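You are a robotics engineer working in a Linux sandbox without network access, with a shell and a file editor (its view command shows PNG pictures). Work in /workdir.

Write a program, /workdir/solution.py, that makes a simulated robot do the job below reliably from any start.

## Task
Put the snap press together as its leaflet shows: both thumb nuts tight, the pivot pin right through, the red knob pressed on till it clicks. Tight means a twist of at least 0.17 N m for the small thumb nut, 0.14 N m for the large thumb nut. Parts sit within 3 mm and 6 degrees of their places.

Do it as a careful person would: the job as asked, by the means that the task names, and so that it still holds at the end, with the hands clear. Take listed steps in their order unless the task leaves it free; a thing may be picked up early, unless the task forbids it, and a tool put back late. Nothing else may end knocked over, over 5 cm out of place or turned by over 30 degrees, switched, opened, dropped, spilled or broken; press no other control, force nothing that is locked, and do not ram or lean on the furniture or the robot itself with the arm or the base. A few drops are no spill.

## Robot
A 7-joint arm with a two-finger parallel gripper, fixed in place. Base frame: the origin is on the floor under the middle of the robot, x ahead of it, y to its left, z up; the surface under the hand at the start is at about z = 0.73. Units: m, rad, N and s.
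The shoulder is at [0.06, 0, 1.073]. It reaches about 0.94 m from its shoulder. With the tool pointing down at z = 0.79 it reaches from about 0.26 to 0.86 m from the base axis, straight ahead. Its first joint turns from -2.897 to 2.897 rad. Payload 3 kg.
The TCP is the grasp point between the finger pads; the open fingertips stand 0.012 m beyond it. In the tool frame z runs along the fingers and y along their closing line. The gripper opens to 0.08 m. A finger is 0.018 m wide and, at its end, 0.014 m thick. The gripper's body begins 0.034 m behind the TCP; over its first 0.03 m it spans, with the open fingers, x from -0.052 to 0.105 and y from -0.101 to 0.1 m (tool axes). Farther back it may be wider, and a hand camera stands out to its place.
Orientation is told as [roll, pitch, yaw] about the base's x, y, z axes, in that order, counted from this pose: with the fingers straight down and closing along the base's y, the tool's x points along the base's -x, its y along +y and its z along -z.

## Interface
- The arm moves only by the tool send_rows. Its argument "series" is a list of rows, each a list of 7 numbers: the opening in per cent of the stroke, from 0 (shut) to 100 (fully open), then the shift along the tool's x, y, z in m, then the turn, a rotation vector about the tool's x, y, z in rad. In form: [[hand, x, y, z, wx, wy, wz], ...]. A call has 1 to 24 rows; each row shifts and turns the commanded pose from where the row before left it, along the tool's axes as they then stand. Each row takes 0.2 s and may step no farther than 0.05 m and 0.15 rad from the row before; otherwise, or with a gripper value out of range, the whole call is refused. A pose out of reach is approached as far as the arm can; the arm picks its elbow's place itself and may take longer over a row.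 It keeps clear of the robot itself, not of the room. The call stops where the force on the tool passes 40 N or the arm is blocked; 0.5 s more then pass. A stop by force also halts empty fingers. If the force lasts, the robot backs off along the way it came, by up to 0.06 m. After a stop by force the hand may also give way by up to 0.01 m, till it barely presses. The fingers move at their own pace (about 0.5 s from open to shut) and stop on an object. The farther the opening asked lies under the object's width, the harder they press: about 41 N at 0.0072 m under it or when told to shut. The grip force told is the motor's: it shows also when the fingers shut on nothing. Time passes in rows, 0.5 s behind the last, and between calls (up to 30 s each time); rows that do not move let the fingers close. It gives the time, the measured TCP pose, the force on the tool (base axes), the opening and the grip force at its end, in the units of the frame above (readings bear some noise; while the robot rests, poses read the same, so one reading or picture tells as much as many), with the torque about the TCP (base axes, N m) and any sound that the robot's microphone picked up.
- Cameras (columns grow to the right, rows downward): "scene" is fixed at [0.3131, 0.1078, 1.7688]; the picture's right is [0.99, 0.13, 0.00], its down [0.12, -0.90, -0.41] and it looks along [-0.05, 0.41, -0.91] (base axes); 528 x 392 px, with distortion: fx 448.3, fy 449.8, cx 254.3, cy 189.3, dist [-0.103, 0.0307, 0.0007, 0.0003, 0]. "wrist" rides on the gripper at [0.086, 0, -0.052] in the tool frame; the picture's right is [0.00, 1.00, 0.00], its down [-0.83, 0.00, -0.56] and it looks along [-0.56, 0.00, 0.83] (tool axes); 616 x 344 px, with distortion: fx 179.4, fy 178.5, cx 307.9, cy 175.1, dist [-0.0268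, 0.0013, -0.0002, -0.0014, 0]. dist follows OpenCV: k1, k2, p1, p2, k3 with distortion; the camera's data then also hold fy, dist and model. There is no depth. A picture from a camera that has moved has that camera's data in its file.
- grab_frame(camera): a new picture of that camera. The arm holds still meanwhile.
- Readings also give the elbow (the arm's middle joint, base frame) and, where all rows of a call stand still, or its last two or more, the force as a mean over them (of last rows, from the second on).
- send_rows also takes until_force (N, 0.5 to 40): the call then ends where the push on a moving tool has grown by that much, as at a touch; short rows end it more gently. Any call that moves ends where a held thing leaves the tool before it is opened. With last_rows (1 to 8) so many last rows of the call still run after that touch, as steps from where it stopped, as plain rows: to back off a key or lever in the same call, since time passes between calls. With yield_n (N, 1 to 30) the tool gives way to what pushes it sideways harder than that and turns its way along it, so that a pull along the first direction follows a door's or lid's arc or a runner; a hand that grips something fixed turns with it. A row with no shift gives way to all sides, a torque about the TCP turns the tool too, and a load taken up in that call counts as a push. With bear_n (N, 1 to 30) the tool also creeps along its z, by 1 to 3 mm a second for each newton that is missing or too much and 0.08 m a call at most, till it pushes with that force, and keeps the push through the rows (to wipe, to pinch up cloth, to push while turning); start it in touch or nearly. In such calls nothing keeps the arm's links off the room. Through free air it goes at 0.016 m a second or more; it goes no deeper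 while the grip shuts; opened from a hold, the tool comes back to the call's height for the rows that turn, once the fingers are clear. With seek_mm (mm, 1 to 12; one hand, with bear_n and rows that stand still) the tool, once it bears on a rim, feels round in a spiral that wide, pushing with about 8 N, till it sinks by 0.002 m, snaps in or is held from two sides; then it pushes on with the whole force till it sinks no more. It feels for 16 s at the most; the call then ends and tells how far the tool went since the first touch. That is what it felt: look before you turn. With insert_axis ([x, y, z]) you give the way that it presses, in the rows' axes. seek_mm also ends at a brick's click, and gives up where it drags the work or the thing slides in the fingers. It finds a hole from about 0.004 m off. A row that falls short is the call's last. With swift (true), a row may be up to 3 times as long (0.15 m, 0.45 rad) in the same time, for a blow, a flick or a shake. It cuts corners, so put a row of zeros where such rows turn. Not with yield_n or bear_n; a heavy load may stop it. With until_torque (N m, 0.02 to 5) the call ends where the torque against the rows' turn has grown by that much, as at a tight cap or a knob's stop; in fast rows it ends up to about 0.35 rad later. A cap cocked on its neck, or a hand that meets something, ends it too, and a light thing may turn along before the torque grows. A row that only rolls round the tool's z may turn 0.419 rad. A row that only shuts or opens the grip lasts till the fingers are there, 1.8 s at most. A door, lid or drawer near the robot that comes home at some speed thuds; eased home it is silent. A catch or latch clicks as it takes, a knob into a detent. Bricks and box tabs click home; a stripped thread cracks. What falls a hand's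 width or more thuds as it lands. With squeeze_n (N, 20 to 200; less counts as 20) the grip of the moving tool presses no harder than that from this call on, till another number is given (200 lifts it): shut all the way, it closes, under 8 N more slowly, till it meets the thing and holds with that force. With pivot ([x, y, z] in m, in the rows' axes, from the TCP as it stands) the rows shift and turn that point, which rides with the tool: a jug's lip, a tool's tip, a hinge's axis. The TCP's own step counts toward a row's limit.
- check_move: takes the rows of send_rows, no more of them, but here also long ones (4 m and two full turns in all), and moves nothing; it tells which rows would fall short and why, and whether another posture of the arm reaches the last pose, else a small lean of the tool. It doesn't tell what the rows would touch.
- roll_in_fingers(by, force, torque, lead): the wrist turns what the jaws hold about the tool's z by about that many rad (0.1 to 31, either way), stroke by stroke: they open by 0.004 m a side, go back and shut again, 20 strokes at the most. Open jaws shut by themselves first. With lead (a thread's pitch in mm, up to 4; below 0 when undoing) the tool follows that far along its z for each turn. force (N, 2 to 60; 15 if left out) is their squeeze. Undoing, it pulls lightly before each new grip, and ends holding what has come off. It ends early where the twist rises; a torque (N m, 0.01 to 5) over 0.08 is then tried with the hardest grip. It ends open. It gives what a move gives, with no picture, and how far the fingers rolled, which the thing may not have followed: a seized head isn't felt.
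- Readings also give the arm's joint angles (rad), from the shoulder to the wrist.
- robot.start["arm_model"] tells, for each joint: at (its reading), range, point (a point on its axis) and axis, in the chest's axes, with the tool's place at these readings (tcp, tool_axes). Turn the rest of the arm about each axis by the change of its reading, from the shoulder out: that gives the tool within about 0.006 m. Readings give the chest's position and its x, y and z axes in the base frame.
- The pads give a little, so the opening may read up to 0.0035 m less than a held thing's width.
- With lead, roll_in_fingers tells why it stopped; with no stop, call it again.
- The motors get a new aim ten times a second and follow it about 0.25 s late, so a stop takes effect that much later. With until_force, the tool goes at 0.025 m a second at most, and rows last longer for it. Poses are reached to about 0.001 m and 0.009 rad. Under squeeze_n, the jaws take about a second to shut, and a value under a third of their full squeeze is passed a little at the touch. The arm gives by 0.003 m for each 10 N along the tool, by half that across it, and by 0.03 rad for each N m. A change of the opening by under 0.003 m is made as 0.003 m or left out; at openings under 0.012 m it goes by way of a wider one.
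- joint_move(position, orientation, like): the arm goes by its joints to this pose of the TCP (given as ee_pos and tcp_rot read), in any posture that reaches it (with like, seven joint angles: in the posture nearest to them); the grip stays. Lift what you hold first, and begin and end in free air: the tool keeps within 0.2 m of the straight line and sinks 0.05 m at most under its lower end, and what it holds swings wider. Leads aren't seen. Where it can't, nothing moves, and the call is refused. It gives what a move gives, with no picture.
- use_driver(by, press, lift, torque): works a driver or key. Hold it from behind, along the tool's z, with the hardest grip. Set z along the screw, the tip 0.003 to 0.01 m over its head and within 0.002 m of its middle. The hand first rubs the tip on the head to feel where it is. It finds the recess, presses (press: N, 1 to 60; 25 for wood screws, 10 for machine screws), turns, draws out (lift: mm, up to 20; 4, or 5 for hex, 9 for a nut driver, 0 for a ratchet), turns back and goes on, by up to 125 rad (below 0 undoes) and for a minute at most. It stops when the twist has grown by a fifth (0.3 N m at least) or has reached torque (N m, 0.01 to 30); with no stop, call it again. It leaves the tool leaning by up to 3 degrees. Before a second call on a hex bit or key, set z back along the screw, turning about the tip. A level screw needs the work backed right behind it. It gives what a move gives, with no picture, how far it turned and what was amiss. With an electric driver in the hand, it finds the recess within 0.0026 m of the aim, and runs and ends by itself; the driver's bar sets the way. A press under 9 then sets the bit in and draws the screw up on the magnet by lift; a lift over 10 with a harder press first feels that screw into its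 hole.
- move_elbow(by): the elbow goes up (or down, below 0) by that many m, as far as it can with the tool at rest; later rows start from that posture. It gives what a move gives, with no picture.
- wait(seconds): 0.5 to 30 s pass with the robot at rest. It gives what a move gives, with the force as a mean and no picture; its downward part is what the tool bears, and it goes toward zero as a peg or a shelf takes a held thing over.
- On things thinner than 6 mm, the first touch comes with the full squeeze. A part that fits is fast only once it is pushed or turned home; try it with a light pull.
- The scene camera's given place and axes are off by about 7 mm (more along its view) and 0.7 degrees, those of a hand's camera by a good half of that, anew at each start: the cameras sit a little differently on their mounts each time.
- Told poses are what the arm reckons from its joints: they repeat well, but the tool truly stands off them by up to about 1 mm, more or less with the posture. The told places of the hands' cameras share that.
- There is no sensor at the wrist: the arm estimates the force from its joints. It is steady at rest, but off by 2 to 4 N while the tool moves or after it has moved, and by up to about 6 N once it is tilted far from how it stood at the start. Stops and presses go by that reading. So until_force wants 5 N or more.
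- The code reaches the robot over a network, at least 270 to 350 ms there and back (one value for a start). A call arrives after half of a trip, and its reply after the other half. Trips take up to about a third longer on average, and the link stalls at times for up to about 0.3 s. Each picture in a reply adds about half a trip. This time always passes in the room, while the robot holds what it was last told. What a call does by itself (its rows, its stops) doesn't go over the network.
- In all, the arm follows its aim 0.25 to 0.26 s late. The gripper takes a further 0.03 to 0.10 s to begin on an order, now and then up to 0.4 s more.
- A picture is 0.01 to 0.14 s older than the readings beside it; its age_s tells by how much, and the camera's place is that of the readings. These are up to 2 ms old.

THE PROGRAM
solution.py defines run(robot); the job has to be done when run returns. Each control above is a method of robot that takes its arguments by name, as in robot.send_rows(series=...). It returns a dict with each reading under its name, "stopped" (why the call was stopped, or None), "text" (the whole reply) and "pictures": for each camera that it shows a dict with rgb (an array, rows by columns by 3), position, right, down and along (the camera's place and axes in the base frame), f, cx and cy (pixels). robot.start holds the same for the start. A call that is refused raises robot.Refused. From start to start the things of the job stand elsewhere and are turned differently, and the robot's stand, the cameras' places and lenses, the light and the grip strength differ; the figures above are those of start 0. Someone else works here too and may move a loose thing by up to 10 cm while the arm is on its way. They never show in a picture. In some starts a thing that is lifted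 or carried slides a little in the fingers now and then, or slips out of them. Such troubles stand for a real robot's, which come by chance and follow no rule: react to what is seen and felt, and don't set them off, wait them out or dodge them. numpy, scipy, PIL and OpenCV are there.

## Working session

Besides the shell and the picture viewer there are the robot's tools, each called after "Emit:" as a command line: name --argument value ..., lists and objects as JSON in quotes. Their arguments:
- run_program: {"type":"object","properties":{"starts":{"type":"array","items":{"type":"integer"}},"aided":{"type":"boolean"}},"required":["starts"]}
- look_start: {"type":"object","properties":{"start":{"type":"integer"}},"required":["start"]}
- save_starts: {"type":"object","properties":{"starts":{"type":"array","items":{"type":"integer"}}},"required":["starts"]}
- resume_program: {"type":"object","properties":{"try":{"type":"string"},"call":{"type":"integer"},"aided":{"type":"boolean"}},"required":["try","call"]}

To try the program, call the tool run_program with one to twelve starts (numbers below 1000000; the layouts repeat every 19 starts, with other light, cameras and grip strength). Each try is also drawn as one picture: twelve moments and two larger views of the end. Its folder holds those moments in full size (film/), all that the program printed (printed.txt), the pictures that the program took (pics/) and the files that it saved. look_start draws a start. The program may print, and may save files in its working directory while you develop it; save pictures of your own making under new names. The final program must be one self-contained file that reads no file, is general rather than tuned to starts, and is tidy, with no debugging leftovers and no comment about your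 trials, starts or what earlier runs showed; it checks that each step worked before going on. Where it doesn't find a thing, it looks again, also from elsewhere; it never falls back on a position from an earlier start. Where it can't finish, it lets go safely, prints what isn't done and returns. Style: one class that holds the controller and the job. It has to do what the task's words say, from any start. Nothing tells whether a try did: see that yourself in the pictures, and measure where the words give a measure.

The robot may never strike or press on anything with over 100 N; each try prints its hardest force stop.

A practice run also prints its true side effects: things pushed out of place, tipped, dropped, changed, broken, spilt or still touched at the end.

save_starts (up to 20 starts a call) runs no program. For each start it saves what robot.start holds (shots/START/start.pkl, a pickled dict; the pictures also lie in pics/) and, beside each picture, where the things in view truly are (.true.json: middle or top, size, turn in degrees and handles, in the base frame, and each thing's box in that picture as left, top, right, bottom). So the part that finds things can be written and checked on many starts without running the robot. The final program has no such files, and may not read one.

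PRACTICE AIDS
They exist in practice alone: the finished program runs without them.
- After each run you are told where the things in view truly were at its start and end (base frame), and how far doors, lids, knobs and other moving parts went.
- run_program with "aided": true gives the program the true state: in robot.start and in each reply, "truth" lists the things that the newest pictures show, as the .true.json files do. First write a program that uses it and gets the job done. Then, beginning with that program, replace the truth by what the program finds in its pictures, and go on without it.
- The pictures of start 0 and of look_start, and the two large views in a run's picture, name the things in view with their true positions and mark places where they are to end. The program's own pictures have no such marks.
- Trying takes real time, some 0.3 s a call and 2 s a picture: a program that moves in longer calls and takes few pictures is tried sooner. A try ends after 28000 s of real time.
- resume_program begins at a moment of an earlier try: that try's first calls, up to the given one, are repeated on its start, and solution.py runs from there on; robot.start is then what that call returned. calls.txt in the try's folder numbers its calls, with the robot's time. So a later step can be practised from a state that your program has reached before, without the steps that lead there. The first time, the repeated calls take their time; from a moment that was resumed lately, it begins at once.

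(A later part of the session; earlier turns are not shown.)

View /workdir/v/a.png

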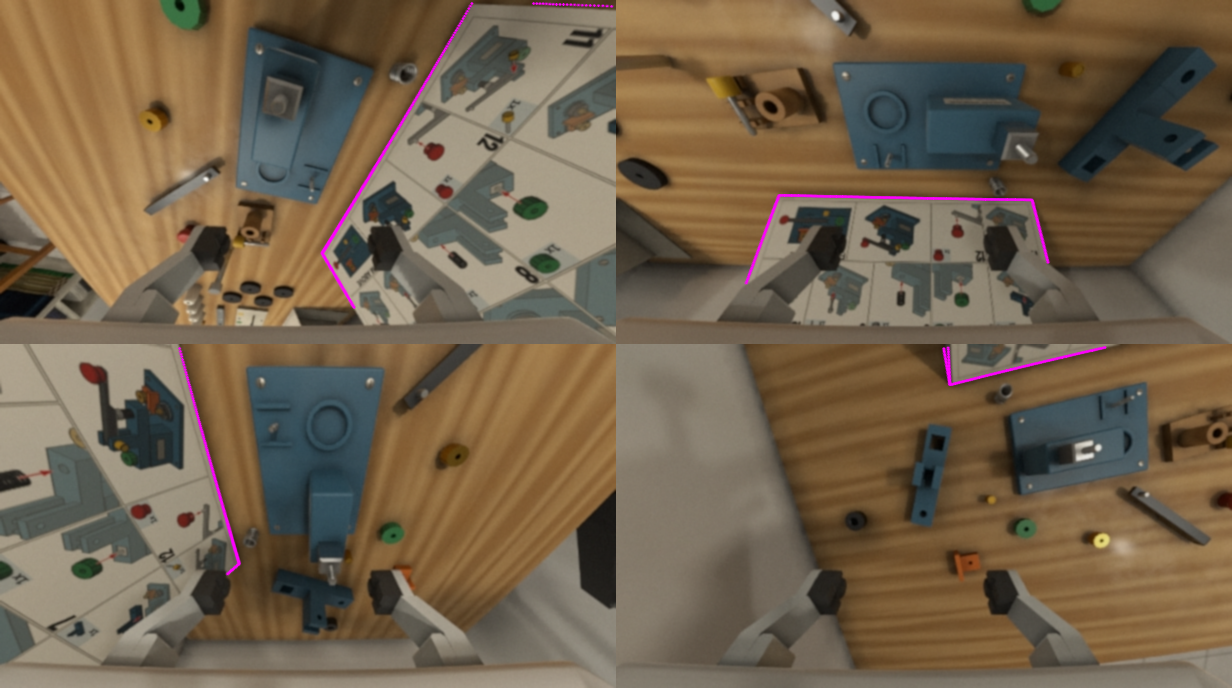

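```bash
cd /workdir && ctx(){ n=$(grep -n -m1 "Setback: $2" runs/024_start$1/log.txt | cut -d: -f1); echo "--- $1 $2"; sed -n "$((n-$3)),$((n-2))p" runs/024_start$1/log.txt | sed -E 's/ +/ /g; s/\(the readings.*//; s/; the commanded pose.*//' | cut -c1-200; }; ctx 30 'the way is blocked' 12; ctx 35 'the die holder is not gripped' 11;  ctx 35 'the press lever is not gripped' 11; ctx 38 'the press ram is not on' 22; grep -h 'hardest at\|limit at' runs/024_start3[12458]/log.txt | cut -c1-120
```

```text
--- 30 the way is blocked
 #117 t237 19 p=[-67.01 -54.81 139.5 ] F=[-0.1 -2.1 -0.5] Tz=0.04 w=79.8/0 
 colour 0.83
 colour 0.89
 colour 0.95
 search small thumb nut 2.83 [-83.19 -80.64 -0.45][ 0. -0. 45.] 0.9s
 rummage small thumb nut 2.42 [-82.91 -80.84 -0.23][ -1.4 0.2 122.3] 7.5s
== fit small thumb nut state 119
 #120 t254 13 p=[-118.56 -115.78 29.87] F=[ 2.3 -1.9 0.4] Tz=-0.04 w=79.8/0 stopped in row 13: the force on the tool passed its limit at 40 N 
 #121 t255 3 p=[-111.78 -108.15 68.47] F=[-0.1 -1.3 -1. ] Tz=-0.17 w=79.8/0 stops so far: 1, the hardest at 40 N
 !! check_ends small thumb nut the way is blocked: stopped in row 13: the force on the tool passed its limit at 40 N 
 !! fit small thumb nut the way is blocked: stopped in row 13: the force on the tool passed its limit at 40 N 
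--- 35 the die holder is not gripped
 #36 t94 2 p=[-198.93 -189.9 46.15] F=[ 0.4 -0.8 1. ] Tz=-0.06 w=45.8/0 
 #37 t96 7 {'until_force': 7} p=[-199.09 -189.78 20.25] F=[ 0.5 -1.9 1.4] Tz=-0.33 w=45.8/0 
 advance -> -0.8
 fit die holder s=0.80 d(tool)=[ 0.12 -0.05 -0.32] r=[ 0. -0. -0.] -> [-198.91 -190.8 0.39][-0. 0.1 45. ]
 colour 0.78
 track die holder
 #40 t99 1 {'until_force': 7} p=[-198.73 -190.42 20.85] F=[ 0.7 -1.4 0.1] Tz=-0.21 w=45.8/0 
 advance -> 0.6
 #41 t100 3 p=[-198.38 -190.49 21.05] F=[ 1. -1.1 1.1] Tz=-0.21 w=44.1/0 stopped in row 1: the force on the tool passed its limit at 40 N 
 !! fit die holder the die holder is not gripped as meant
--- 35 the press lever is not gripped
 track press lever
 #426 t967 2 p=[261.31 128.3 47.39] F=[-0.9 -1.2 1.2] Tz=0.05 w=49.3/0 stops so far: 1, the hardest at 40 N
 #427 t969 7 {'until_force': 7} p=[261.36 128.21 22.29] F=[-0.7 -1.6 0.7] Tz=-0.03 w=49.3/0 stops so far: 1, the hardest at 40 N
 advance -> 0.2
 fit press lever s=0.71 d(tool)=[-0.13 0.01 -0.17] r=[-0.1 0. 0.1] -> [118.89 121.69 -0.73][-0. 0. 1.7]
 colour 0.64
 track press lever
 #430 t973 3 p=[260.8 127.64 21.6 ] F=[-0.8 -0.9 1.8] Tz=-0.01 w=0.0/20 stops so far: 1, the hardest at 40 N
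 !! fetch press lever the press lever is not gripped as meant
 !! fit press lever the press lever is not gripped as meant
--- 38 the press ram is not on
 #539 t1270 3 p=[-212.41 -292.58 47.93] F=[-0.1 -3.3 -0.9] Tz=-0.07 w=21.1/26 stops so far: 1, the hardest at 40 N
 #540 t1276 24 p=[ 4.15 -2.79 245.48] F=[ 0.3 -2. -1.1] Tz=-0.18 w=21.1/26 stops so far: 1, the hardest at 40 N
 #541 t1277 1 p=[ 4.08 -2.86 245.48] F=[ 0.3 -2. -1. ] Tz=-0.18 w=21.1/26 stops so far: 1, the hardest at 40 N
 refit press ram s=0.89 d=[ 0.11 -0.07 0.21] r=[ 0. 0. -0.] -> [ 0.51 1.44 158.33][ -0.5 -0.4 151.2] 0.3s
 register 0.77 [-0.1 0.1 -0.2]
 fit press head s=0.71 d(tool)=[-0.03 -0.15 0.02] r=[ 0.1 -0. 0.1] -> [ 0.13 1.53 79.98][ 0. -0. 0.7]
 #544 t1280 2 p=[ 3.95 -2.73 226.98] F=[ 1.2 0.4 -1.1] Tz=0.00 w=21.1/26 stops so far: 1, the hardest at 40 N
 refit press ram s=0.90 d=[ 0.02 0.01 -0.02] r=[ 0. 0. -0.] -> [ -0.48 1.28 139.76][ 0.2 0.2 150.6] 0.2s
 register 0.76 [-0.4 0.1 -0.3]
 fit press head s=0.69 d(tool)=[-0.09 -0.02 0.05] r=[ 0.1 -0. 0.2] -> [-0.01 1.39 79.98][-0. -0. 0.7]
 #547 t1284 1 p=[ 3.81 -2.59 223.98] F=[ 0.8 -0.3 -0.6] Tz=-0.11 w=21.1/26 stops so far: 1, the hardest at 40 N
 #548 t1290 24 {'until_force': 8} p=[ 3.71 -2.18 177.28] F=[ 1.4 -0.4 -0.5] Tz=0.15 w=21.1/26 stops so far: 1, the hardest at 40 N
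 #549 t1294 17 {'until_force': 8} p=[ 3.66 -1.98 148.98] F=[ 1.7 -0.7 -0.2] Tz=-0.01 w=21.1/26 stopped in row 17: TOUCH stops so far: 1, the hardest at 40 N
 advance -> 0.3
 #550 t1296 3 p=[ 3.8 -1.98 148.88] F=[ 1.8 -0.8 -0.8] Tz=-0.02 w=31.2/0 stops so far: 1, the hardest at 40 N
 #551 t1297 3 p=[ 2.78 -2.39 183.18] F=[ 1.3 -1. -0.8] Tz=-0.11 w=31.2/0 stops so far: 1, the hardest at 40 N
 register 0.79 [-0.2 0.1 -0.5]
 refit press ram s=0.61 d=[-0.17 0.21 0.12] r=[-0. -0. 0.] -> [ 0.09 1.31 62.09][ 0. -0. 150.6] 0.2s
 colour -0.01
 !! inspect press ram the press ram is not on its seat
 !! fit press ram the press ram is not on its seat
  #185 t403 24  p=[-0.88 56.51 51.88] F=[-1.   1.6 -0.2] Tz=-0.13 w=34.8/0 stopped in row 10: the force on the tool pass
  #186 t407 13  p=[-1.18 55.51 58.58] F=[-0.1  0.8  1. ] Tz=-0.23 w=29.9/0  stops so far: 1, the hardest at 40 N
  #187 t409 5 {'until_force': 7} p=[-0.88 55.31 46.78] F=[-0.8  1.8  0.1] Tz=-0.10 w=29.9/0  stops so far: 1, the hardes
  #188 t410 3  p=[-0.28 55.41 46.88] F=[1.4 1.5 0.2] Tz=-0.15 w=24.4/27  stops so far: 1, the hardest at 40 N
  #189 t414 10 {'until_torque': 0.26} p=[-0.38 55.41 46.78] F=[-0.9  2.4 -1.7] Tz=0.08 w=24.4/27 stopped in row 9: the t
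  #190 t415 3  p=[-0.38 55.41 46.78] F=[-0.6  2.2 -1.7] Tz=0.10 w=29.3/0  stops so far: 1, the hardest at 40 N
  #191 t417 3  p=[-0.28 55.41 46.78] F=[ 0.8  0.9 -0.4] Tz=-0.05 w=29.3/0  stops so far: 1, the hardest at 40 N
  #192 t418 3  p=[-0.28 55.51 46.58] F=[1.5 0.8 1.4] Tz=-0.02 w=24.1/27  stops so far: 1, the hardest at 40 N
  #193 t421 10 {'until_torque': 0.26} p=[-0.38 55.51 46.58] F=[-2.8  3.   0.1] Tz=-0.24 w=24.1/28  stops so far: 1, the 
  #194 t423 3  p=[-0.38 55.51 46.58] F=[-3.   2.5 -0.3] Tz=-0.20 w=29.9/0  stops so far: 1, the hardest at 40 N
  #195 t424 3  p=[-0.48 55.61 46.38] F=[-1.8  3.2  1.4] Tz=-0.02 w=29.9/0  stops so far: 1, the hardest at 40 N
  #196 t426 3  p=[-0.28 55.81 46.38] F=[-0.1  1.6  1.4] Tz=0.00 w=23.8/27  stops so far: 1, the hardest at 40 N
  #197 t428 10 {'until_torque': 0.26} p=[-0.38 55.71 46.08] F=[-0.   1.7 -0.6] Tz=-0.10 w=23.8/27  stops so far: 1, the 
  #198 t430 3  p=[-0.38 55.61 46.08] F=[-0.5  1.7 -0.4] Tz=-0.09 w=29.9/0  stops so far: 1, the hardest at 40 N
  #199 t432 3  p=[ 0.02 55.81 45.88] F=[1.  3.5 0.1] Tz=-0.09 w=29.9/0  stops so far: 1, the hardest at 40 N
  #200 t433 3  p=[-0.28 55.81 45.88] F=[ 1.1  3.2 -0. ] Tz=-0.08 w=24.4/27  stops so far: 1, the hardest at 40 N
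  #201 t436 10 {'until_torque': 0.26} p=[-0.38 55.81 45.78] F=[-0.4  2.  -1.7] Tz=-0.01 w=24.4/27  stops so far: 1, the 
  #202 t438 3  p=[-0.28 55.81 45.78] F=[-0.2  1.9 -1.8] Tz=-0.01 w=29.3/0  stops so far: 1, the hardest at 40 N
  #203 t439 3  p=[-0.98 56.11 45.58] F=[-0.   2.3  0.7] Tz=-0.13 w=29.3/0  stops so far: 1, the hardest at 40 N
  #204 t441 3  p=[-0.18 55.91 45.58] F=[1.5 1.4 2.1] Tz=-0.15 w=24.1/27  stops so far: 1, the hardest at 40 N
  #205 t444 10 {'until_torque': 0.26} p=[-0.18 55.91 45.48] F=[-2.2  2.7 -1. ] Tz=-0.09 w=24.1/27  stops so far: 1, the 
  #206 t446 3  p=[-0.18 55.91 45.48] F=[-1.7  2.6 -1.1] Tz=-0.11 w=30.2/0  stops so far: 1, the hardest at 40 N
  #207 t448 3  p=[-0.48 55.21 46.38] F=[-1.6  3.3  0.4] Tz=-0.07 w=30.2/0  stops so far: 1, the hardest at 40 N
  #208 t449 3  p=[-0.18 55.21 46.18] F=[0.8 3.5 0.7] Tz=-0.02 w=23.8/28  stops so far: 1, the hardest at 40 N
  #209 t453 10 {'until_torque': 0.26} p=[-0.38 55.21 46.08] F=[ 1.1  2.4 -0.5] Tz=0.09 w=23.8/27  stops so far: 1, the h
  #210 t455 3  p=[-0.38 55.21 46.08] F=[-0.1  2.9 -0.4] Tz=0.08 w=29.9/0  stops so far: 1, the hardest at 40 N
  #211 t456 3  p=[-1.18 55.81 46.08] F=[ 0.1  3.3 -0.2] Tz=-0.11 w=29.9/0  stops so far: 1, the hardest at 40 N
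  #212 t458 3  p=[-0.17 55.22 81.48] F=[-0.   2.1 -0. ] Tz=-0.13 w=29.9/0  stops so far: 1, the hardest at 40 N
  #215 t464 19  p=[-0.47 55.91 63.78] F=[-0.1  0.8 -0.5] Tz=0.10 w=34.8/0  stops so far: 1, the hardest at 40 N
  #216 t466 5 {'until_force': 7} p=[-0.38 55.21 52.18] F=[-1.3  2.3 -0.8] Tz=0.07 w=34.8/0  stops so far: 1, the hardest
  #217 t473 24  p=[-0.48 55.81 51.98] F=[-2.9  2.  -0.9] Tz=-0.07 w=24.1/18  stops so far: 1, the hardest at 40 N
  #218 t480 24  p=[-0.28 55.91 52.08] F=[-0.5  0.5 -0.5] Tz=-0.13 w=24.1/16  stops so far: 1, the hardest at 40 N
  #219 t484 18  p=[-0.58 56.21 51.88] F=[0.8 2.9 0.8] Tz=-0.08 w=35.1/0  stops so far: 1, the hardest at 40 N
  #220 t489 20  p=[-0.88 55.71 58.18] F=[-0.6  1.4  0.2] Tz=-0.12 w=30.2/0  stops so far: 1, the hardest at 40 N
  #221 t491 5 {'until_force': 7} p=[-0.48 55.91 46.58] F=[-0.8  0.5  0.2] Tz=-0.02 w=30.2/0  stops so far: 1, the hardes
  #222 t492 3  p=[-0.18 55.91 46.58] F=[ 0.4  1.6 -0.2] Tz=0.11 w=23.8/27  stops so far: 1, the hardest at 40 N
  #223 t497 10 {'until_torque': 0.26} p=[-0.28 55.71 46.48] F=[-0.4  3.  -1.3] Tz=0.10 w=24.1/27  stops so far: 1, the h
  #224 t498 3  p=[-0.38 55.71 46.48] F=[-0.3  3.1 -1.3] Tz=0.00 w=30.2/0  stops so far: 1, the hardest at 40 N
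  #225 t500 3  p=[-0.58 56.31 46.18] F=[-1.3  2.7 -1.7] Tz=0.19 w=30.2/0  stops so far: 1, the hardest at 40 N
  #226 t502 3  p=[-0.18 55.91 46.38] F=[-0.4  2.2 -0.5] Tz=0.25 w=23.8/27  stops so far: 1, the hardest at 40 N
  #227 t503 10 {'until_torque': 0.26} p=[-0.18 55.91 46.38] F=[-0.2  1.1 -0.7] Tz=0.12 w=23.8/27 stopped in row 3: the t
  #228 t504 3  p=[-0.18 55.91 46.38] F=[-0.3  1.  -0.6] Tz=0.15 w=29.9/0  stops so far: 1, the hardest at 40 N
  #229 t505 1  p=[-0.28 55.91 46.28] F=[-1.8  2.  -0.4] Tz=-0.04 w=29.9/0  stops so far: 1, the hardest at 40 N
  #230 t507 3  p=[-0.18 56.01 46.38] F=[-0.8  3.1 -0.5] Tz=-0.03 w=23.8/28  stops so far: 1, the hardest at 40 N
  #231 t511 10 {'until_torque': 0.26} p=[-0.18 56.11 46.38] F=[-2.5  3.2 -0.9] Tz=0.16 w=24.1/27  stops so far: 1, the h
  #232 t512 3  p=[-0.18 56.11 46.38] F=[-1.6  3.3 -0.5] Tz=0.02 w=30.2/0  stops so far: 1, the hardest at 40 N
  #233 t514 3  p=[-0.18 55.61 46.18] F=[-1.8  2.9 -1.4] Tz=0.12 w=30.2/0  stops so far: 1, the hardest at 40 N
  #234 t516 3  p=[-0.18 55.91 46.58] F=[-1.3  3.7 -1.4] Tz=0.00 w=23.8/27  stops so far: 1, the hardest at 40 N
  #235 t517 10 {'until_torque': 0.26} p=[-0.18 55.91 46.58] F=[-0.6  1.5 -0.7] Tz=0.14 w=23.8/26 stopped in row 3: the t
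  #236 t518 3  p=[-0.18 55.91 46.58] F=[-0.7  1.3 -0.9] Tz=0.20 w=29.9/0  stops so far: 1, the hardest at 40 N
  #237 t520 1  p=[-0.28 55.91 46.48] F=[-0.9  1.3 -1. ] Tz=0.15 w=29.9/0  stops so far: 1, the hardest at 40 N
  #238 t521 3  p=[-0.18 55.91 46.38] F=[-1.6  0.5 -0.2] Tz=0.10 w=23.8/27  stops so far: 1, the hardest at 40 N
  #239 t525 10 {'until_torque': 0.38} p=[-0.18 56.21 46.38] F=[-2.8  2.5 -0.4] Tz=0.07 w=24.4/27  stops so far: 1, the h
  #240 t526 3  p=[-0.18 56.21 46.28] F=[-2.9  1.7  0.5] Tz=0.04 w=30.2/0  stops so far: 1, the hardest at 40 N
  #241 t528 3  p=[-1.18 55.81 46.48] F=[-0.5  0.8  0.2] Tz=-0.13 w=30.2/0  stops so far: 1, the hardest at 40 N
  #242 t530 3  p=[-0.18 55.71 46.28] F=[1.2 0.2 0.2] Tz=-0.10 w=23.8/27  stops so far: 1, the hardest at 40 N
  #243 t534 10 {'until_torque': 0.38} p=[-0.18 55.91 46.28] F=[-0.2  0.3 -1.5] Tz=0.13 w=24.4/27  stops so far: 1, the h
  #244 t535 3  p=[-0.28 55.91 46.28] F=[ 0.1  0.4 -1.4] Tz=-0.01 w=30.2/0  stops so far: 1, the hardest at 40 N
  #245 t536 3  p=[-0.48 56.21 46.78] F=[-0.2  1.5  0.4] Tz=-0.13 w=30.2/0  stops so far: 1, the hardest at 40 N
  #246 t538 3  p=[-0.28 56.11 46.58] F=[-0.3  1.5  0.7] Tz=-0.21 w=23.8/27  stops so far: 1, the hardest at 40 N
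  #247 t540 10 {'until_torque': 0.38} p=[-0.18 56.21 46.58] F=[-1.7  3.2 -1.9] Tz=-0.11 w=23.8/27 stopped in row 4: the 
  #248 t542 3  p=[-0.18 56.21 46.48] F=[-2.   3.4 -2.3] Tz=-0.04 w=29.9/0  stops so far: 1, the hardest at 40 N
  #249 t543 1  p=[-0.58 56.21 46.48] F=[-0.4  2.3 -0.5] Tz=-0.05 w=29.9/0  stops so far: 1, the hardest at 40 N
  #250 t544 3  p=[-0.28 56.21 46.48] F=[ 0.5  3.1 -0.6] Tz=-0.15 w=23.8/27  stops so far: 1, the hardest at 40 N
  #251 t548 10 {'until_torque': 0.38} p=[-0.18 56.01 46.48] F=[0.4 1.9 1.4] Tz=-0.03 w=24.1/26 stopped in row 7: the tor
  #252 t549 3  p=[-0.18 56.01 46.48] F=[-0.1  2.1  1.2] Tz=-0.04 w=30.2/0  stops so far: 1, the hardest at 40 N
  #253 t550 2  p=[-0.38 56.21 46.68] F=[-1.1  1.5 -1.2] Tz=-0.14 w=30.2/0  stops so far: 1, the hardest at 40 N
  #254 t552 3  p=[-0.27 56.02 80.88] F=[-1.2  1.5 -0.5] Tz=-0.01 w=30.2/0  stops so far: 1, the hardest at 40 N
  #257 t559 21  p=[-322.81   15.    124.87] F=[-1.1  2.6  0.9] Tz=-0.13 w=46.1/0  stops so far: 1, the hardest at 40 N
  #260 t562 2  p=[-322.81   14.8   109.47] F=[-1.8  1.9 -0.1] Tz=0.03 w=46.1/0  stops so far: 1, the hardest at 40 N
  #261 t564 7 {'until_force': 7} p=[-322.72   14.79   84.77] F=[-0.4  2.6 -1.2] Tz=-0.06 w=46.1/0  stops so far: 1, the 
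  #264 t568 3  p=[-322.82   15.09   84.77] F=[-1.3  3.6 -0.9] Tz=0.01 w=36.0/27  stops so far: 1, the hardest at 40 N
  #265 t569 3  p=[-322.81   15.2   115.17] F=[-1.5  2.7 -0.1] Tz=-0.03 w=0.0/21 stopped in row 3: the held thing left th
  #266 t570 3  p=[-322.81   15.1   115.07] F=[-1.4  2.7 -0. ] Tz=-0.03 w=0.0/21  stops so far: 1, the hardest at 40 N
  #267 t572 4  p=[-323.2    14.71  165.57] F=[-0.6  3.3 -0.2] Tz=0.02 w=0.0/21  stops so far: 1, the hardest at 40 N
  #268 t578 24  p=[-323.     14.9   139.67] F=[-0.7  2.1 -1.8] Tz=0.01 w=80.0/0  stops so far: 1, the hardest at 40 N
  #271 t585 19  p=[-323.3    15.    139.77] F=[-1.1  1.2 -1.1] Tz=0.18 w=80.0/0  stops so far: 1, the hardest at 40 N
  #274 t591 19  p=[-322.8    14.9   139.47] F=[-0.8  3.8 -1.7] Tz=0.04 w=80.0/0  stops so far: 1, the hardest at 40 N
  #277 t612 24  p=[-322.61   15.4   131.07] F=[ 0.5  2.7 -0. ] Tz=0.02 w=46.1/0  stops so far: 1, the hardest at 40 N
  #278 t616 13  p=[-323.41   14.9   125.87] F=[ 1.6  2.8 -1. ] Tz=-0.10 w=46.1/0  stops so far: 1, the hardest at 40 N
  #281 t619 2  p=[-323.11   15.    111.17] F=[-0.3  2.   0.2] Tz=-0.19 w=46.1/0  stops so far: 1, the hardest at 40 N
  #282 t621 7 {'until_force': 7} p=[-323.22   14.89   85.77] F=[0.1 2.4 1. ] Tz=0.07 w=46.1/0  stops so far: 1, the hard
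  #285 t624 3  p=[-323.02   14.69   85.47] F=[0.3 1.  0.8] Tz=0.13 w=36.0/27  stops so far: 1, the hardest at 40 N
  #286 t626 3  p=[-323.11   15.3   115.37] F=[ 0.4  2.8 -5.3] Tz=0.04 w=36.0/27  stops so far: 1, the hardest at 40 N
  #287 t628 19  p=[-247.79   10.41  187.25] F=[-1.2  3.2 -1.3] Tz=0.11 w=0.0/21 stopped in row 7: the held thing left th
  #288 t630 3  p=[-247.89   10.61  187.25] F=[-0.6  3.4 -0.7] Tz=0.11 w=0.0/21  stops so far: 1, the hardest at 40 N
  #289 t631 4  p=[-247.97   10.62  237.25] F=[-2.8  2.1 -0.3] Tz=0.02 w=0.0/21  stops so far: 1, the hardest at 40 N
  #290 t634 9  p=[-247.5    10.2   139.65] F=[-0.8  2.6 -0.4] Tz=0.00 w=80.0/0  stops so far: 1, the hardest at 40 N
  #293 t640 19  p=[-247.5    10.6   140.05] F=[-0.9  3.2 -0. ] Tz=-0.05 w=80.0/0  stops so far: 1, the hardest at 40 N
  #296 t647 19  p=[-247.5    10.6   139.85] F=[-0.6  1.3 -0.6] Tz=0.18 w=80.0/0  stops so far: 1, the hardest at 40 N
  #299 t671 24  p=[-266.4    12.97  128.76] F=[-0.1  3.3 -0.4] Tz=0.09 w=46.1/0  stops so far: 1, the hardest at 40 N
  #300 t674 12  p=[-275.     12.46  124.16] F=[-1.7  3.7  0.5] Tz=0.16 w=46.1/0  stops so far: 1, the hardest at 40 N
  #303 t677 1  p=[-275.01   12.96  108.96] F=[-0.1  3.2 -1.3] Tz=0.01 w=46.1/0  stops so far: 1, the hardest at 40 N
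  #304 t679 7 {'until_force': 7} p=[-274.61   13.26   84.36] F=[ 0.2  2.1 -0.1] Tz=-0.09 w=46.1/0  stops so far: 1, the 
  #307 t682 3  p=[-274.51   13.06   84.36] F=[-0.3  1.5  0.2] Tz=-0.09 w=36.0/27  stops so far: 1, the hardest at 40 N
  #308 t684 3  p=[-274.21   12.76  113.06] F=[-1.5  2.2 -5.5] Tz=-0.18 w=36.0/27  stops so far: 1, the hardest at 40 N
< truncated lines 153-1309 >
...0  stops so far: 1, the ha
  #457 t1058 24  p=[-115.55    0.55  135.28] F=[-1.1  4.5 -0.2] Tz=-0.13 w=32.4/18  stops so far: 1, the hardest at 40 N
  #458 t1065 24  p=[-114.98   -0.58  135.58] F=[ 0.  -0.6 -0.4] Tz=-0.09 w=43.2/0  stops so far: 1, the hardest at 40 N
  #459 t1072 24  p=[-115.55    0.27  135.68] F=[-2.3  3.1 -0.5] Tz=-0.13 w=32.9/18  stops so far: 1, the hardest at 40 N
  #460 t1080 24  p=[-115.27   -0.44  135.78] F=[ 0.   0.6 -0.1] Tz=-0.08 w=44.2/0  stops so far: 1, the hardest at 40 N
  #461 t1081 3  p=[-114.94   -0.21  170.58] F=[-0.5 -0.6 -0.7] Tz=-0.16 w=44.2/0  stops so far: 1, the hardest at 40 N
  #464 t1089 24  p=[-114.54    0.09  200.58] F=[-0.6 -0.2 -0.2] Tz=-0.17 w=44.2/0  stops so far: 1, the hardest at 40 N
  #465 t1091 7  p=[-114.92   -0.5   147.18] F=[ 0.4 -0.3  0.5] Tz=-0.07 w=44.2/0  stops so far: 1, the hardest at 40 N
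  #466 t1093 5 {'until_force': 7} p=[-114.77   -0.65  134.98] F=[0.1 0.1 0.5] Tz=-0.15 w=44.2/0  stops so far: 1, the ha
  #467 t1100 24  p=[-115.05   -0.23  134.78] F=[-0.4 -0.5  0.3] Tz=-0.16 w=33.1/18  stops so far: 1, the hardest at 40 N
  #468 t1108 24  p=[-115.05   -0.51  134.68] F=[ 0.1 -0.4 -0.6] Tz=-0.08 w=43.9/0  stops so far: 1, the hardest at 40 N
  #469 t1114 24  p=[-115.34   -0.08  134.68] F=[ 0.6  0.4 -0.9] Tz=-0.12 w=32.4/18  stops so far: 1, the hardest at 40 N
  #470 t1121 24  p=[-115.34   -0.08  134.68] F=[ 0.5  0.5 -0.4] Tz=-0.16 w=43.4/0  stops so far: 1, the hardest at 40 N
  #471 t1128 24  p=[-114.91   -0.51  134.68] F=[-0.6  0.1 -0.7] Tz=-0.13 w=43.9/0  stops so far: 1, the hardest at 40 N
  #472 t1134 20  p=[-114.63   -0.37  134.78] F=[-1.1 -1.3  1.2] Tz=-0.20 w=43.9/0  stops so far: 1, the hardest at 40 N
  #473 t1137 9  p=[-115.55   -0.58  140.78] F=[-0.3  0.1 -0.2] Tz=-0.08 w=38.9/0  stops so far: 1, the hardest at 40 N
  #474 t1139 5 {'until_force': 7} p=[-114.62   -0.37  129.08] F=[-0.9  0.6  1.1] Tz=-0.14 w=38.9/0  stops so far: 1, the
  #475 t1140 3  p=[-114.84    0.13  129.38] F=[-2.1  2.4  1.4] Tz=-0.09 w=32.6/26  stops so far: 1, the hardest at 40 N
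  #476 t1143 8 {'until_torque': 0.26} p=[-115.19   -0.09  129.38] F=[ 0.1 -1.3  0.7] Tz=-0.20 w=32.4/26 stopped in row 4
  #477 t1144 3  p=[-115.12   -0.02  129.38] F=[ 0.8 -1.1  0.5] Tz=-0.05 w=38.4/0  stops so far: 1, the hardest at 40 N
  #478 t1145 1  p=[-115.47   -0.51  129.28] F=[-0.5 -0.1  0.2] Tz=-0.13 w=38.4/0  stops so far: 1, the hardest at 40 N
  #479 t1147 3  p=[-115.19   -0.09  129.68] F=[-0.8  1.8 -0.2] Tz=-0.14 w=33.1/27  stops so far: 1, the hardest at 40 N
  #480 t1149 8 {'until_torque': 0.26} p=[-115.05   -0.09  129.48] F=[-0.4 -0.8 -1.1] Tz=-0.16 w=32.4/26 stopped in row 6
  #481 t1151 3  p=[-115.05   -0.09  129.48] F=[-0.6 -1.3 -0.9] Tz=-0.07 w=38.4/0  stops so far: 1, the hardest at 40 N
  #482 t1152 2  p=[-115.76   -0.94  129.48] F=[ 0.1 -1.2 -0.3] Tz=-0.13 w=38.4/0  stops so far: 1, the hardest at 40 N
  #483 t1154 3  p=[-115.83   -0.44  129.48] F=[-0.4  0.6 -0.4] Tz=-0.14 w=33.1/26  stops so far: 1, the hardest at 40 N
  #484 t1157 8 {'until_torque': 0.38} p=[-115.9    -0.37  129.48] F=[-0.5  0.5 -0.6] Tz=-0.27 w=32.4/26 stopped in row 7
  #485 t1158 3  p=[-115.97   -0.16  129.68] F=[-0.1 -0.  -1. ] Tz=-0.15 w=38.4/0  stops so far: 1, the hardest at 40 N
  #486 t1159 2  p=[-115.33   -0.09  129.58] F=[-0.3 -0.4 -0. ] Tz=-0.12 w=38.4/0  stops so far: 1, the hardest at 40 N
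  #487 t1161 3  p=[-115.12   -0.02  129.38] F=[-0.4 -0.1 -0. ] Tz=-0.10 w=33.1/26  stops so far: 1, the hardest at 40 N
  #488 t1164 8 {'until_torque': 0.38} p=[-115.61   -0.09  129.38] F=[-0.6  0.8 -0.5] Tz=-0.29 w=32.4/26 stopped in row 7
  #489 t1165 3  p=[-115.61   -0.09  129.38] F=[-0.2  0.4 -0.5] Tz=-0.18 w=38.4/0  stops so far: 1, the hardest at 40 N
  #490 t1167 2  p=[-114.91   -0.23  129.28] F=[ 0.5 -0.5  0.4] Tz=-0.15 w=38.4/0  stops so far: 1, the hardest at 40 N
  #491 t1168 3  p=[-115.01   -1.13  164.48] F=[-0.6 -1.1 -1.5] Tz=-0.15 w=38.4/0  stops so far: 1, the hardest at 40 N
  #494 t1176 20  p=[151.37  96.84  61.46] F=[-1.1 -0.6 -0.4] Tz=-0.05 w=28.3/0  stops so far: 1, the hardest at 40 N
  #497 t1179 3  p=[151.23  96.84  61.56] F=[-1.  -0.7 -0.4] Tz=-0.06 w=28.3/0  stops so far: 1, the hardest at 40 N
  #498 t1181 4  p=[151.26  96.93 112.56] F=[-0.5 -1.3 -0.2] Tz=-0.19 w=28.3/0  stops so far: 1, the hardest at 40 N
  #499 t1185 14  p=[144.8   34.36 139.48] F=[-0.4  0.7 -0.7] Tz=-0.06 w=79.9/0  stops so far: 1, the hardest at 40 N
  #502 t1192 19  p=[145.37  34.51 139.68] F=[-1.3  0.2  0.2] Tz=-0.01 w=79.9/0  stops so far: 1, the hardest at 40 N
  #505 t1198 19  p=[145.09  34.22 140.38] F=[1.3 0.6 0.3] Tz=-0.10 w=79.9/0  stops so far: 1, the hardest at 40 N
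  #508 t1216 24  p=[86.94 93.52 80.41] F=[-0.2 -0.4  0.4] Tz=-0.09 w=28.6/0  stops so far: 1, the hardest at 40 N
  #509 t1218 3  p=[84.76 96.41 62.6 ] F=[-0.5 -1.8  0.2] Tz=-0.08 w=28.6/0  stops so far: 1, the hardest at 40 N
  #512 t1221 2  p=[84.35 95.56 47.5 ] F=[-0.1 -0.8 -0.5] Tz=-0.11 w=28.6/0  stops so far: 1, the hardest at 40 N
  #513 t1224 7 {'until_force': 7} p=[85.08 96.11 22.  ] F=[-0.4 -0.8  0.4] Tz=-0.14 w=28.6/0  stops so far: 1, the harde
  #516 t1227 3  p=[85.15 96.04 21.9 ] F=[-0.4 -1.2  0.5] Tz=-0.18 w=18.2/26  stops so far: 1, the hardest at 40 N
  #517 t1229 3  p=[85.19 96.27 52.4 ] F=[-1.2 -0.4 -1.1] Tz=-0.16 w=18.2/26  stops so far: 1, the hardest at 40 N
  #518 t1233 18  p=[ -0.03   1.56 159.28] F=[-0.1 -0.2  0.3] Tz=-0.15 w=18.2/26  stops so far: 1, the hardest at 40 N
  #521 t1237 2  p=[ -0.51   1.05 139.97] F=[ 0.1 -0.1 -0.2] Tz=-0.11 w=18.2/26  stops so far: 1, the hardest at 40 N
  #524 t1240 1  p=[ -0.43   2.25 137.07] F=[-0.1  0.1 -0.1] Tz=-0.15 w=18.2/26  stops so far: 1, the hardest at 40 N
  #525 t1243 7 {'until_force': 8} p=[ -0.28   2.53 129.37] F=[ 0.1 -0.5  0.9] Tz=-0.15 w=18.2/27 stopped in row 7: TOUCH
  #526 t1244 3  p=[ -0.14   1.54 128.37] F=[ 0.2  0.4 -0.9] Tz=-0.15 w=28.3/0  stops so far: 1, the hardest at 40 N
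  #527 t1246 3  p=[ -0.45   0.99 163.97] F=[ 0.9 -0.8 -0.4] Tz=-0.11 w=28.3/0  stops so far: 1, the hardest at 40 N
  #530 t1258 23  p=[-209.87 -291.59   56.53] F=[-1.1 -2.3  1.7] Tz=-0.12 w=32.4/0  stops so far: 1, the hardest at 40 N
  #533 t1261 1  p=[-211.91 -292.38   42.03] F=[-0.8 -3.8  1.8] Tz=0.06 w=32.4/0  stops so far: 1, the hardest at 40 N
  #534 t1264 7 {'until_force': 7} p=[-212.1  -292.74   17.33] F=[-2.1 -2.8  1.5] Tz=-0.02 w=32.4/0  stops so far: 1, the
  #537 t1267 1 {'until_force': 7} p=[-212.46 -292.67   18.13] F=[-0.6 -2.8  1.1] Tz=-0.06 w=32.4/0  stops so far: 1, the
  #538 t1268 3  p=[-212.53 -292.6    17.63] F=[-1.3 -2.7  1.1] Tz=-0.07 w=21.1/26  stops so far: 1, the hardest at 40 N
  #539 t1270 3  p=[-212.41 -292.58   47.93] F=[-0.1 -3.3 -0.9] Tz=-0.07 w=21.1/26  stops so far: 1, the hardest at 40 N
  #540 t1276 24  p=[  4.15  -2.79 245.48] F=[ 0.3 -2.  -1.1] Tz=-0.18 w=21.1/26  stops so far: 1, the hardest at 40 N
  #541 t1277 1  p=[  4.08  -2.86 245.48] F=[ 0.3 -2.  -1. ] Tz=-0.18 w=21.1/26  stops so far: 1, the hardest at 40 N
  #544 t1280 2  p=[  3.95  -2.73 226.98] F=[ 1.2  0.4 -1.1] Tz=0.00 w=21.1/26  stops so far: 1, the hardest at 40 N
  #547 t1284 1  p=[  3.81  -2.59 223.98] F=[ 0.8 -0.3 -0.6] Tz=-0.11 w=21.1/26  stops so far: 1, the hardest at 40 N
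  #548 t1290 24 {'until_force': 8} p=[  3.71  -2.18 177.28] F=[ 1.4 -0.4 -0.5] Tz=0.15 w=21.1/26  stops so far: 1, the h
  #549 t1294 17 {'until_force': 8} p=[  3.66  -1.98 148.98] F=[ 1.7 -0.7 -0.2] Tz=-0.01 w=21.1/26 stopped in row 17: TOU
  #550 t1296 3  p=[  3.8   -1.98 148.88] F=[ 1.8 -0.8 -0.8] Tz=-0.02 w=31.2/0  stops so far: 1, the hardest at 40 N
  #551 t1297 3  p=[  2.78  -2.39 183.18] F=[ 1.3 -1.  -0.8] Tz=-0.11 w=31.2/0  stops so far: 1, the hardest at 40 N
  #554 t1301 3  p=[  2.85  -2.32 183.08] F=[ 1.1 -0.7 -0.7] Tz=-0.11 w=41.0/0  stops so far: 1, the hardest at 40 N
  #555 t1303 4  p=[  2.81  -2.58 233.08] F=[ 1.4 -0.4 -2.1] Tz=-0.07 w=41.0/0  stops so far: 1, the hardest at 40 N
  #556 t1307 15  p=[ -0.41   0.94 200.18] F=[-0.2  0.2  0.2] Tz=-0.18 w=79.9/0  stops so far: 1, the hardest at 40 N
  #561 t1314 12  p=[  0.33   2.19 157.38] F=[-0.7  1.  -0.3] Tz=-0.14 w=79.9/0  stops so far: 1, the hardest at 40 N
  #564 t1321 19  p=[ -0.06   1.72 199.97] F=[-1.2 -0.2 -1. ] Tz=-0.17 w=79.9/0  stops so far: 1, the hardest at 40 N
  #567 t1328 19  p=[ -0.34   2.14 199.77] F=[ 0.2  0.4 -0.3] Tz=-0.20 w=79.9/0  stops so far: 1, the hardest at 40 N
  #570 t1353 20  p=[ 142.33 -152.77   57.46] F=[ 0.  -0.  -0.1] Tz=-0.10 w=24.0/0  stops so far: 1, the hardest at 40 N
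  #573 t1356 2  p=[ 141.07 -151.93   41.96] F=[-0.1 -0.4 -0.2] Tz=-0.12 w=24.0/0  stops so far: 1, the hardest at 40 N
  #574 t1359 7 {'until_force': 7} p=[ 141.09 -152.36   16.96] F=[-0.5 -0.5  0.2] Tz=-0.15 w=24.0/0  stops so far: 1, the
  #577 t1363 3  p=[ 141.38 -152.51   17.06] F=[-0.4 -0.3  0.5] Tz=-0.15 w=13.9/26  stops so far: 1, the hardest at 40 N
  #578 t1364 3  p=[ 141.92 -152.78   46.86] F=[-0.5 -0.1 -2.3] Tz=-0.14 w=13.9/26  stops so far: 1, the hardest at 40 N
  #579 t1370 23  p=[ 46.92   2.98 165.11] F=[-0.2  0.8 -2.5] Tz=-0.10 w=13.9/26  stops so far: 1, the hardest at 40 N
  #582 t1373 2  p=[ 27.9   2.2 165.3] F=[ 1.5  0.5 -2.3] Tz=-0.19 w=13.9/26  stops so far: 1, the hardest at 40 N
  #585 t1377 1  p=[ 24.58   2.13 165.89] F=[ 0.9  0.2 -3.4] Tz=-0.13 w=13.9/26  stops so far: 1, the hardest at 40 N
  #586 t1379 16 {'until_force': 8} p=[ 21.82   2.62 166.29] F=[ 1.4 -0.6 -2.9] Tz=-0.12 w=13.9/26 stopped in row 6: TOUC
  #589 t1391 3 {'bear_n': 12, 'seek_mm': 3, 'insert_axis': [0.9962726814170649, -0.003665887643913192, 0.086181816700703
  #592 t1395 4 {'until_force': 10} p=[-36.88   0.5  174.75] F=[ 3.7  0.6 -2.4] Tz=-0.06 w=13.9/26 stopped in row 4: TOUC
  #593 t1399 16  p=[ 41.75   2.34 173.41] F=[-1.1  0.1 -2.8] Tz=-0.12 w=13.9/26  stops so far: 1, the hardest at 40 N
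  #596 t1403 2  p=[ 28.32   1.77 166.4 ] F=[-0.2 -1.3 -2.9] Tz=-0.10 w=13.9/26  stops so far: 1, the hardest at 40 N
  #599 t1406 1  p=[ 23.66   1.63 165.89] F=[ 1.3 -0.6 -3.2] Tz=-0.20 w=13.9/26  stops so far: 1, the hardest at 40 N
  #600 t1410 16 {'until_force': 8} p=[ -2.51   1.07 165.87] F=[ 1.9  0.2 -2.5] Tz=-0.10 w=13.9/26 stopped in row 16: TOU
  #601 t1412 1  p=[ -2.51   1.07 165.87] F=[ 1.1  0.3 -2.4] Tz=-0.10 w=13.9/26  stops so far: 1, the hardest at 40 N
  #602 t1414 5 {'until_force': 5} p=[ -1.58   0.99 163.07] F=[ 0.1 -0.1 -2.2] Tz=0.01 w=13.9/26 stopped in row 5: TOUCH 
  #603 t1415 3  p=[ -2.43   1.42 162.97] F=[ 0.6 -0.6 -0.7] Tz=-0.03 w=24.0/0  stops so far: 1, the hardest at 40 N
  #604 t1417 3  p=[ -2.39   1.08 198.47] F=[-0.1 -0.6 -0.5] Tz=-0.13 w=24.0/0  stops so far: 1, the hardest at 40 N
  #607 t1424 19  p=[241.8  -22.16  73.58] F=[-0.6 -0.8 -0. ] Tz=-0.15 w=30.0/0  stops so far: 1, the hardest at 40 N
  #610 t1428 2  p=[242.31 -20.82  58.18] F=[-0.6  0.   1.2] Tz=-0.13 w=30.0/0  stops so far: 1, the hardest at 40 N
  #611 t1430 7 {'until_force': 7} p=[242.47 -20.97  33.38] F=[-0.1 -0.6 -0.3] Tz=-0.02 w=30.0/0  stops so far: 1, the ha
  #614 t1434 3  p=[242.54 -21.04  33.38] F=[-0.  -0.4  0.4] Tz=-0.02 w=18.7/26  stops so far: 1, the hardest at 40 N
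  #615 t1435 3  p=[241.88 -21.1   62.68] F=[ 0.6 -0.3 -1.2] Tz=-0.12 w=18.7/26  stops so far: 1, the hardest at 40 N
  #616 t1441 22  p=[-58.43 -97.44 160.27] F=[ 1.2  0.2 -0.5] Tz=-0.08 w=18.7/26  stops so far: 1, the hardest at 40 N
  #619 t1444 2  p=[-58.5  -78.56 159.06] F=[-0.1  0.4  0.2] Tz=-0.21 w=18.7/26  stops so far: 1, the hardest at 40 N
  #622 t1448 1  p=[-58.85 -76.23 159.06] F=[ 0.3 -0.4 -0.4] Tz=-0.15 w=18.7/26  stops so far: 1, the hardest at 40 N
  #623 t1453 24 {'until_force': 8} p=[-58.64 -29.49 159.44] F=[-0.4 -5.  -0.6] Tz=-0.12 w=18.7/26  stops so far: 1, the 
  #624 t1455 3 {'until_force': 8} p=[-59.28 -29.27 159.54] F=[ 0.8 -3.5  0.3] Tz=-0.11 w=18.7/26 stopped in row 3: TOUCH
  #625 t1457 3  p=[-59.21 -29.77 159.24] F=[ 0.1  0.3 -0.2] Tz=-0.12 w=28.8/0  stops so far: 1, the hardest at 40 N
  #626 t1459 3  p=[-58.88 -27.85 194.24] F=[-0.4  0.1 -1.4] Tz=-0.15 w=28.8/0  stops so far: 1, the hardest at 40 N
  #629 t1464 8  p=[-59.07 -59.04 160.65] F=[0.8 0.4 0. ] Tz=-0.03 w=0.0/20  stops so far: 1, the hardest at 40 N
  #630 t1468 20 {'until_force': 10} p=[-58.65 -43.77 161.85] F=[-0.1 -4.2  0.1] Tz=-0.16 w=0.0/20 stopped in row 20: TOU
  #631 t1470 1  p=[-57.8  -50.98 161.45] F=[ 0.1 -0.6 -0.4] Tz=-0.15 w=0.0/20  stops so far: 1, the hardest at 40 N
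  #632 t1471 3  p=[-58.6  -50.9  195.95] F=[-0.4  0.3 -1.2] Tz=-0.15 w=0.0/20  stops so far: 1, the hardest at 40 N
  #633 t1477 24  p=[ 265.44 -289.02   67.71] F=[ 0.6 -0.6 -0.4] Tz=-0.06 w=43.7/0  stops so far: 1, the hardest at 40 N
  #634 t1478 3  p=[ 280.36 -299.56   62.23] F=[-0.9  1.2 -0.9] Tz=-0.03 w=43.7/0  stops so far: 1, the hardest at 40 N
  #637 t1482 2  p=[ 280.45 -299.92   46.93] F=[-0.6  0.1 -1.2] Tz=-0.03 w=43.7/0  stops so far: 1, the hardest at 40 N
  #638 t1484 7 {'until_force': 7} p=[ 280.89 -299.5    22.23] F=[-0.4  0.3 -0. ] Tz=-0.12 w=43.7/0  stops so far: 1, the
  #641 t1488 3  p=[ 280.82 -299.58   22.23] F=[-0.5  0.4 -0. ] Tz=-0.11 w=32.4/26  stops so far: 1, the hardest at 40 N
  #642 t1489 3  p=[ 280.23 -299.85   52.33] F=[ 0.   1.1 -1.1] Tz=-0.16 w=32.4/26  stops so far: 1, the hardest at 40 N
  #643 t1495 24  p=[ 89.73   3.14 219.45] F=[ 0.6 -1.1  0.1] Tz=-0.05 w=32.4/26  stops so far: 1, the hardest at 40 N
  #646 t1498 2  p=[ 89.67   2.36 199.55] F=[-1.  -0.3 -0.7] Tz=-0.11 w=32.4/25  stops so far: 1, the hardest at 40 N
  #649 t1502 1  p=[ 88.97   1.51 198.75] F=[ 0.1 -0.3 -0.9] Tz=-0.13 w=32.4/26  stops so far: 1, the hardest at 40 N
  #650 t1505 10 {'until_force': 8} p=[ 89.33   2.28 184.45] F=[ 0.4 -0.4  2.9] Tz=-0.17 w=32.4/26 stopped in row 10: TOU
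  #651 t1506 3  p=[ 89.19   1.85 184.25] F=[ 1.7 -1.6  4.8] Tz=-0.12 w=32.4/26  stops so far: 1, the hardest at 40 N
  #652 t1508 3  p=[ 89.26   1.92 183.25] F=[ 0.8 -1.1  7.7] Tz=-0.11 w=32.4/26  stops so far: 1, the hardest at 40 N
  #653 t1509 3  p=[ 89.33   2.28 182.75] F=[ 2.3 -1.2  9.4] Tz=-0.10 w=32.4/26  stops so far: 1, the hardest at 40 N
  #654 t1511 3  p=[ 89.69   2.49 182.55] F=[ 2.3 -1.3 12.5] Tz=-0.10 w=32.4/26  stops so far: 1, the hardest at 40 N
  #655 t1512 3  p=[ 89.76   2.84 182.05] F=[ 2.5 -1.  14.6] Tz=-0.10 w=32.4/26  stops so far: 1, the hardest at 40 N
  #656 t1514 3  p=[ 90.54   2.91 180.75] F=[ 3.6 -0.9 17.3] Tz=-0.14 w=32.4/26  heard: snap stops so far: 1, the hardest
  #657 t1516 5  p=[ 90.32   2.28 181.35] F=[-0.8 -0.5  5.7] Tz=-0.21 w=32.4/26  stops so far: 1, the hardest at 40 N
  #658 t1518 3  p=[ 90.32   2.28 181.75] F=[-0.9 -1.1  1.5] Tz=-0.15 w=42.5/0  stops so far: 1, the hardest at 40 N
  #659 t1519 3  p=[ 90.72   1.87 214.35] F=[-0.2 -1.2 -0.3] Tz=-0.14 w=42.5/0  stops so far: 1, the hardest at 40 N
  #662 t1524 6  p=[ 90.58   1.55 298.85] F=[ 0.2 -0.2 -0.9] Tz=-0.19 w=42.5/0  stops so far: 1, the hardest at 40 N
```

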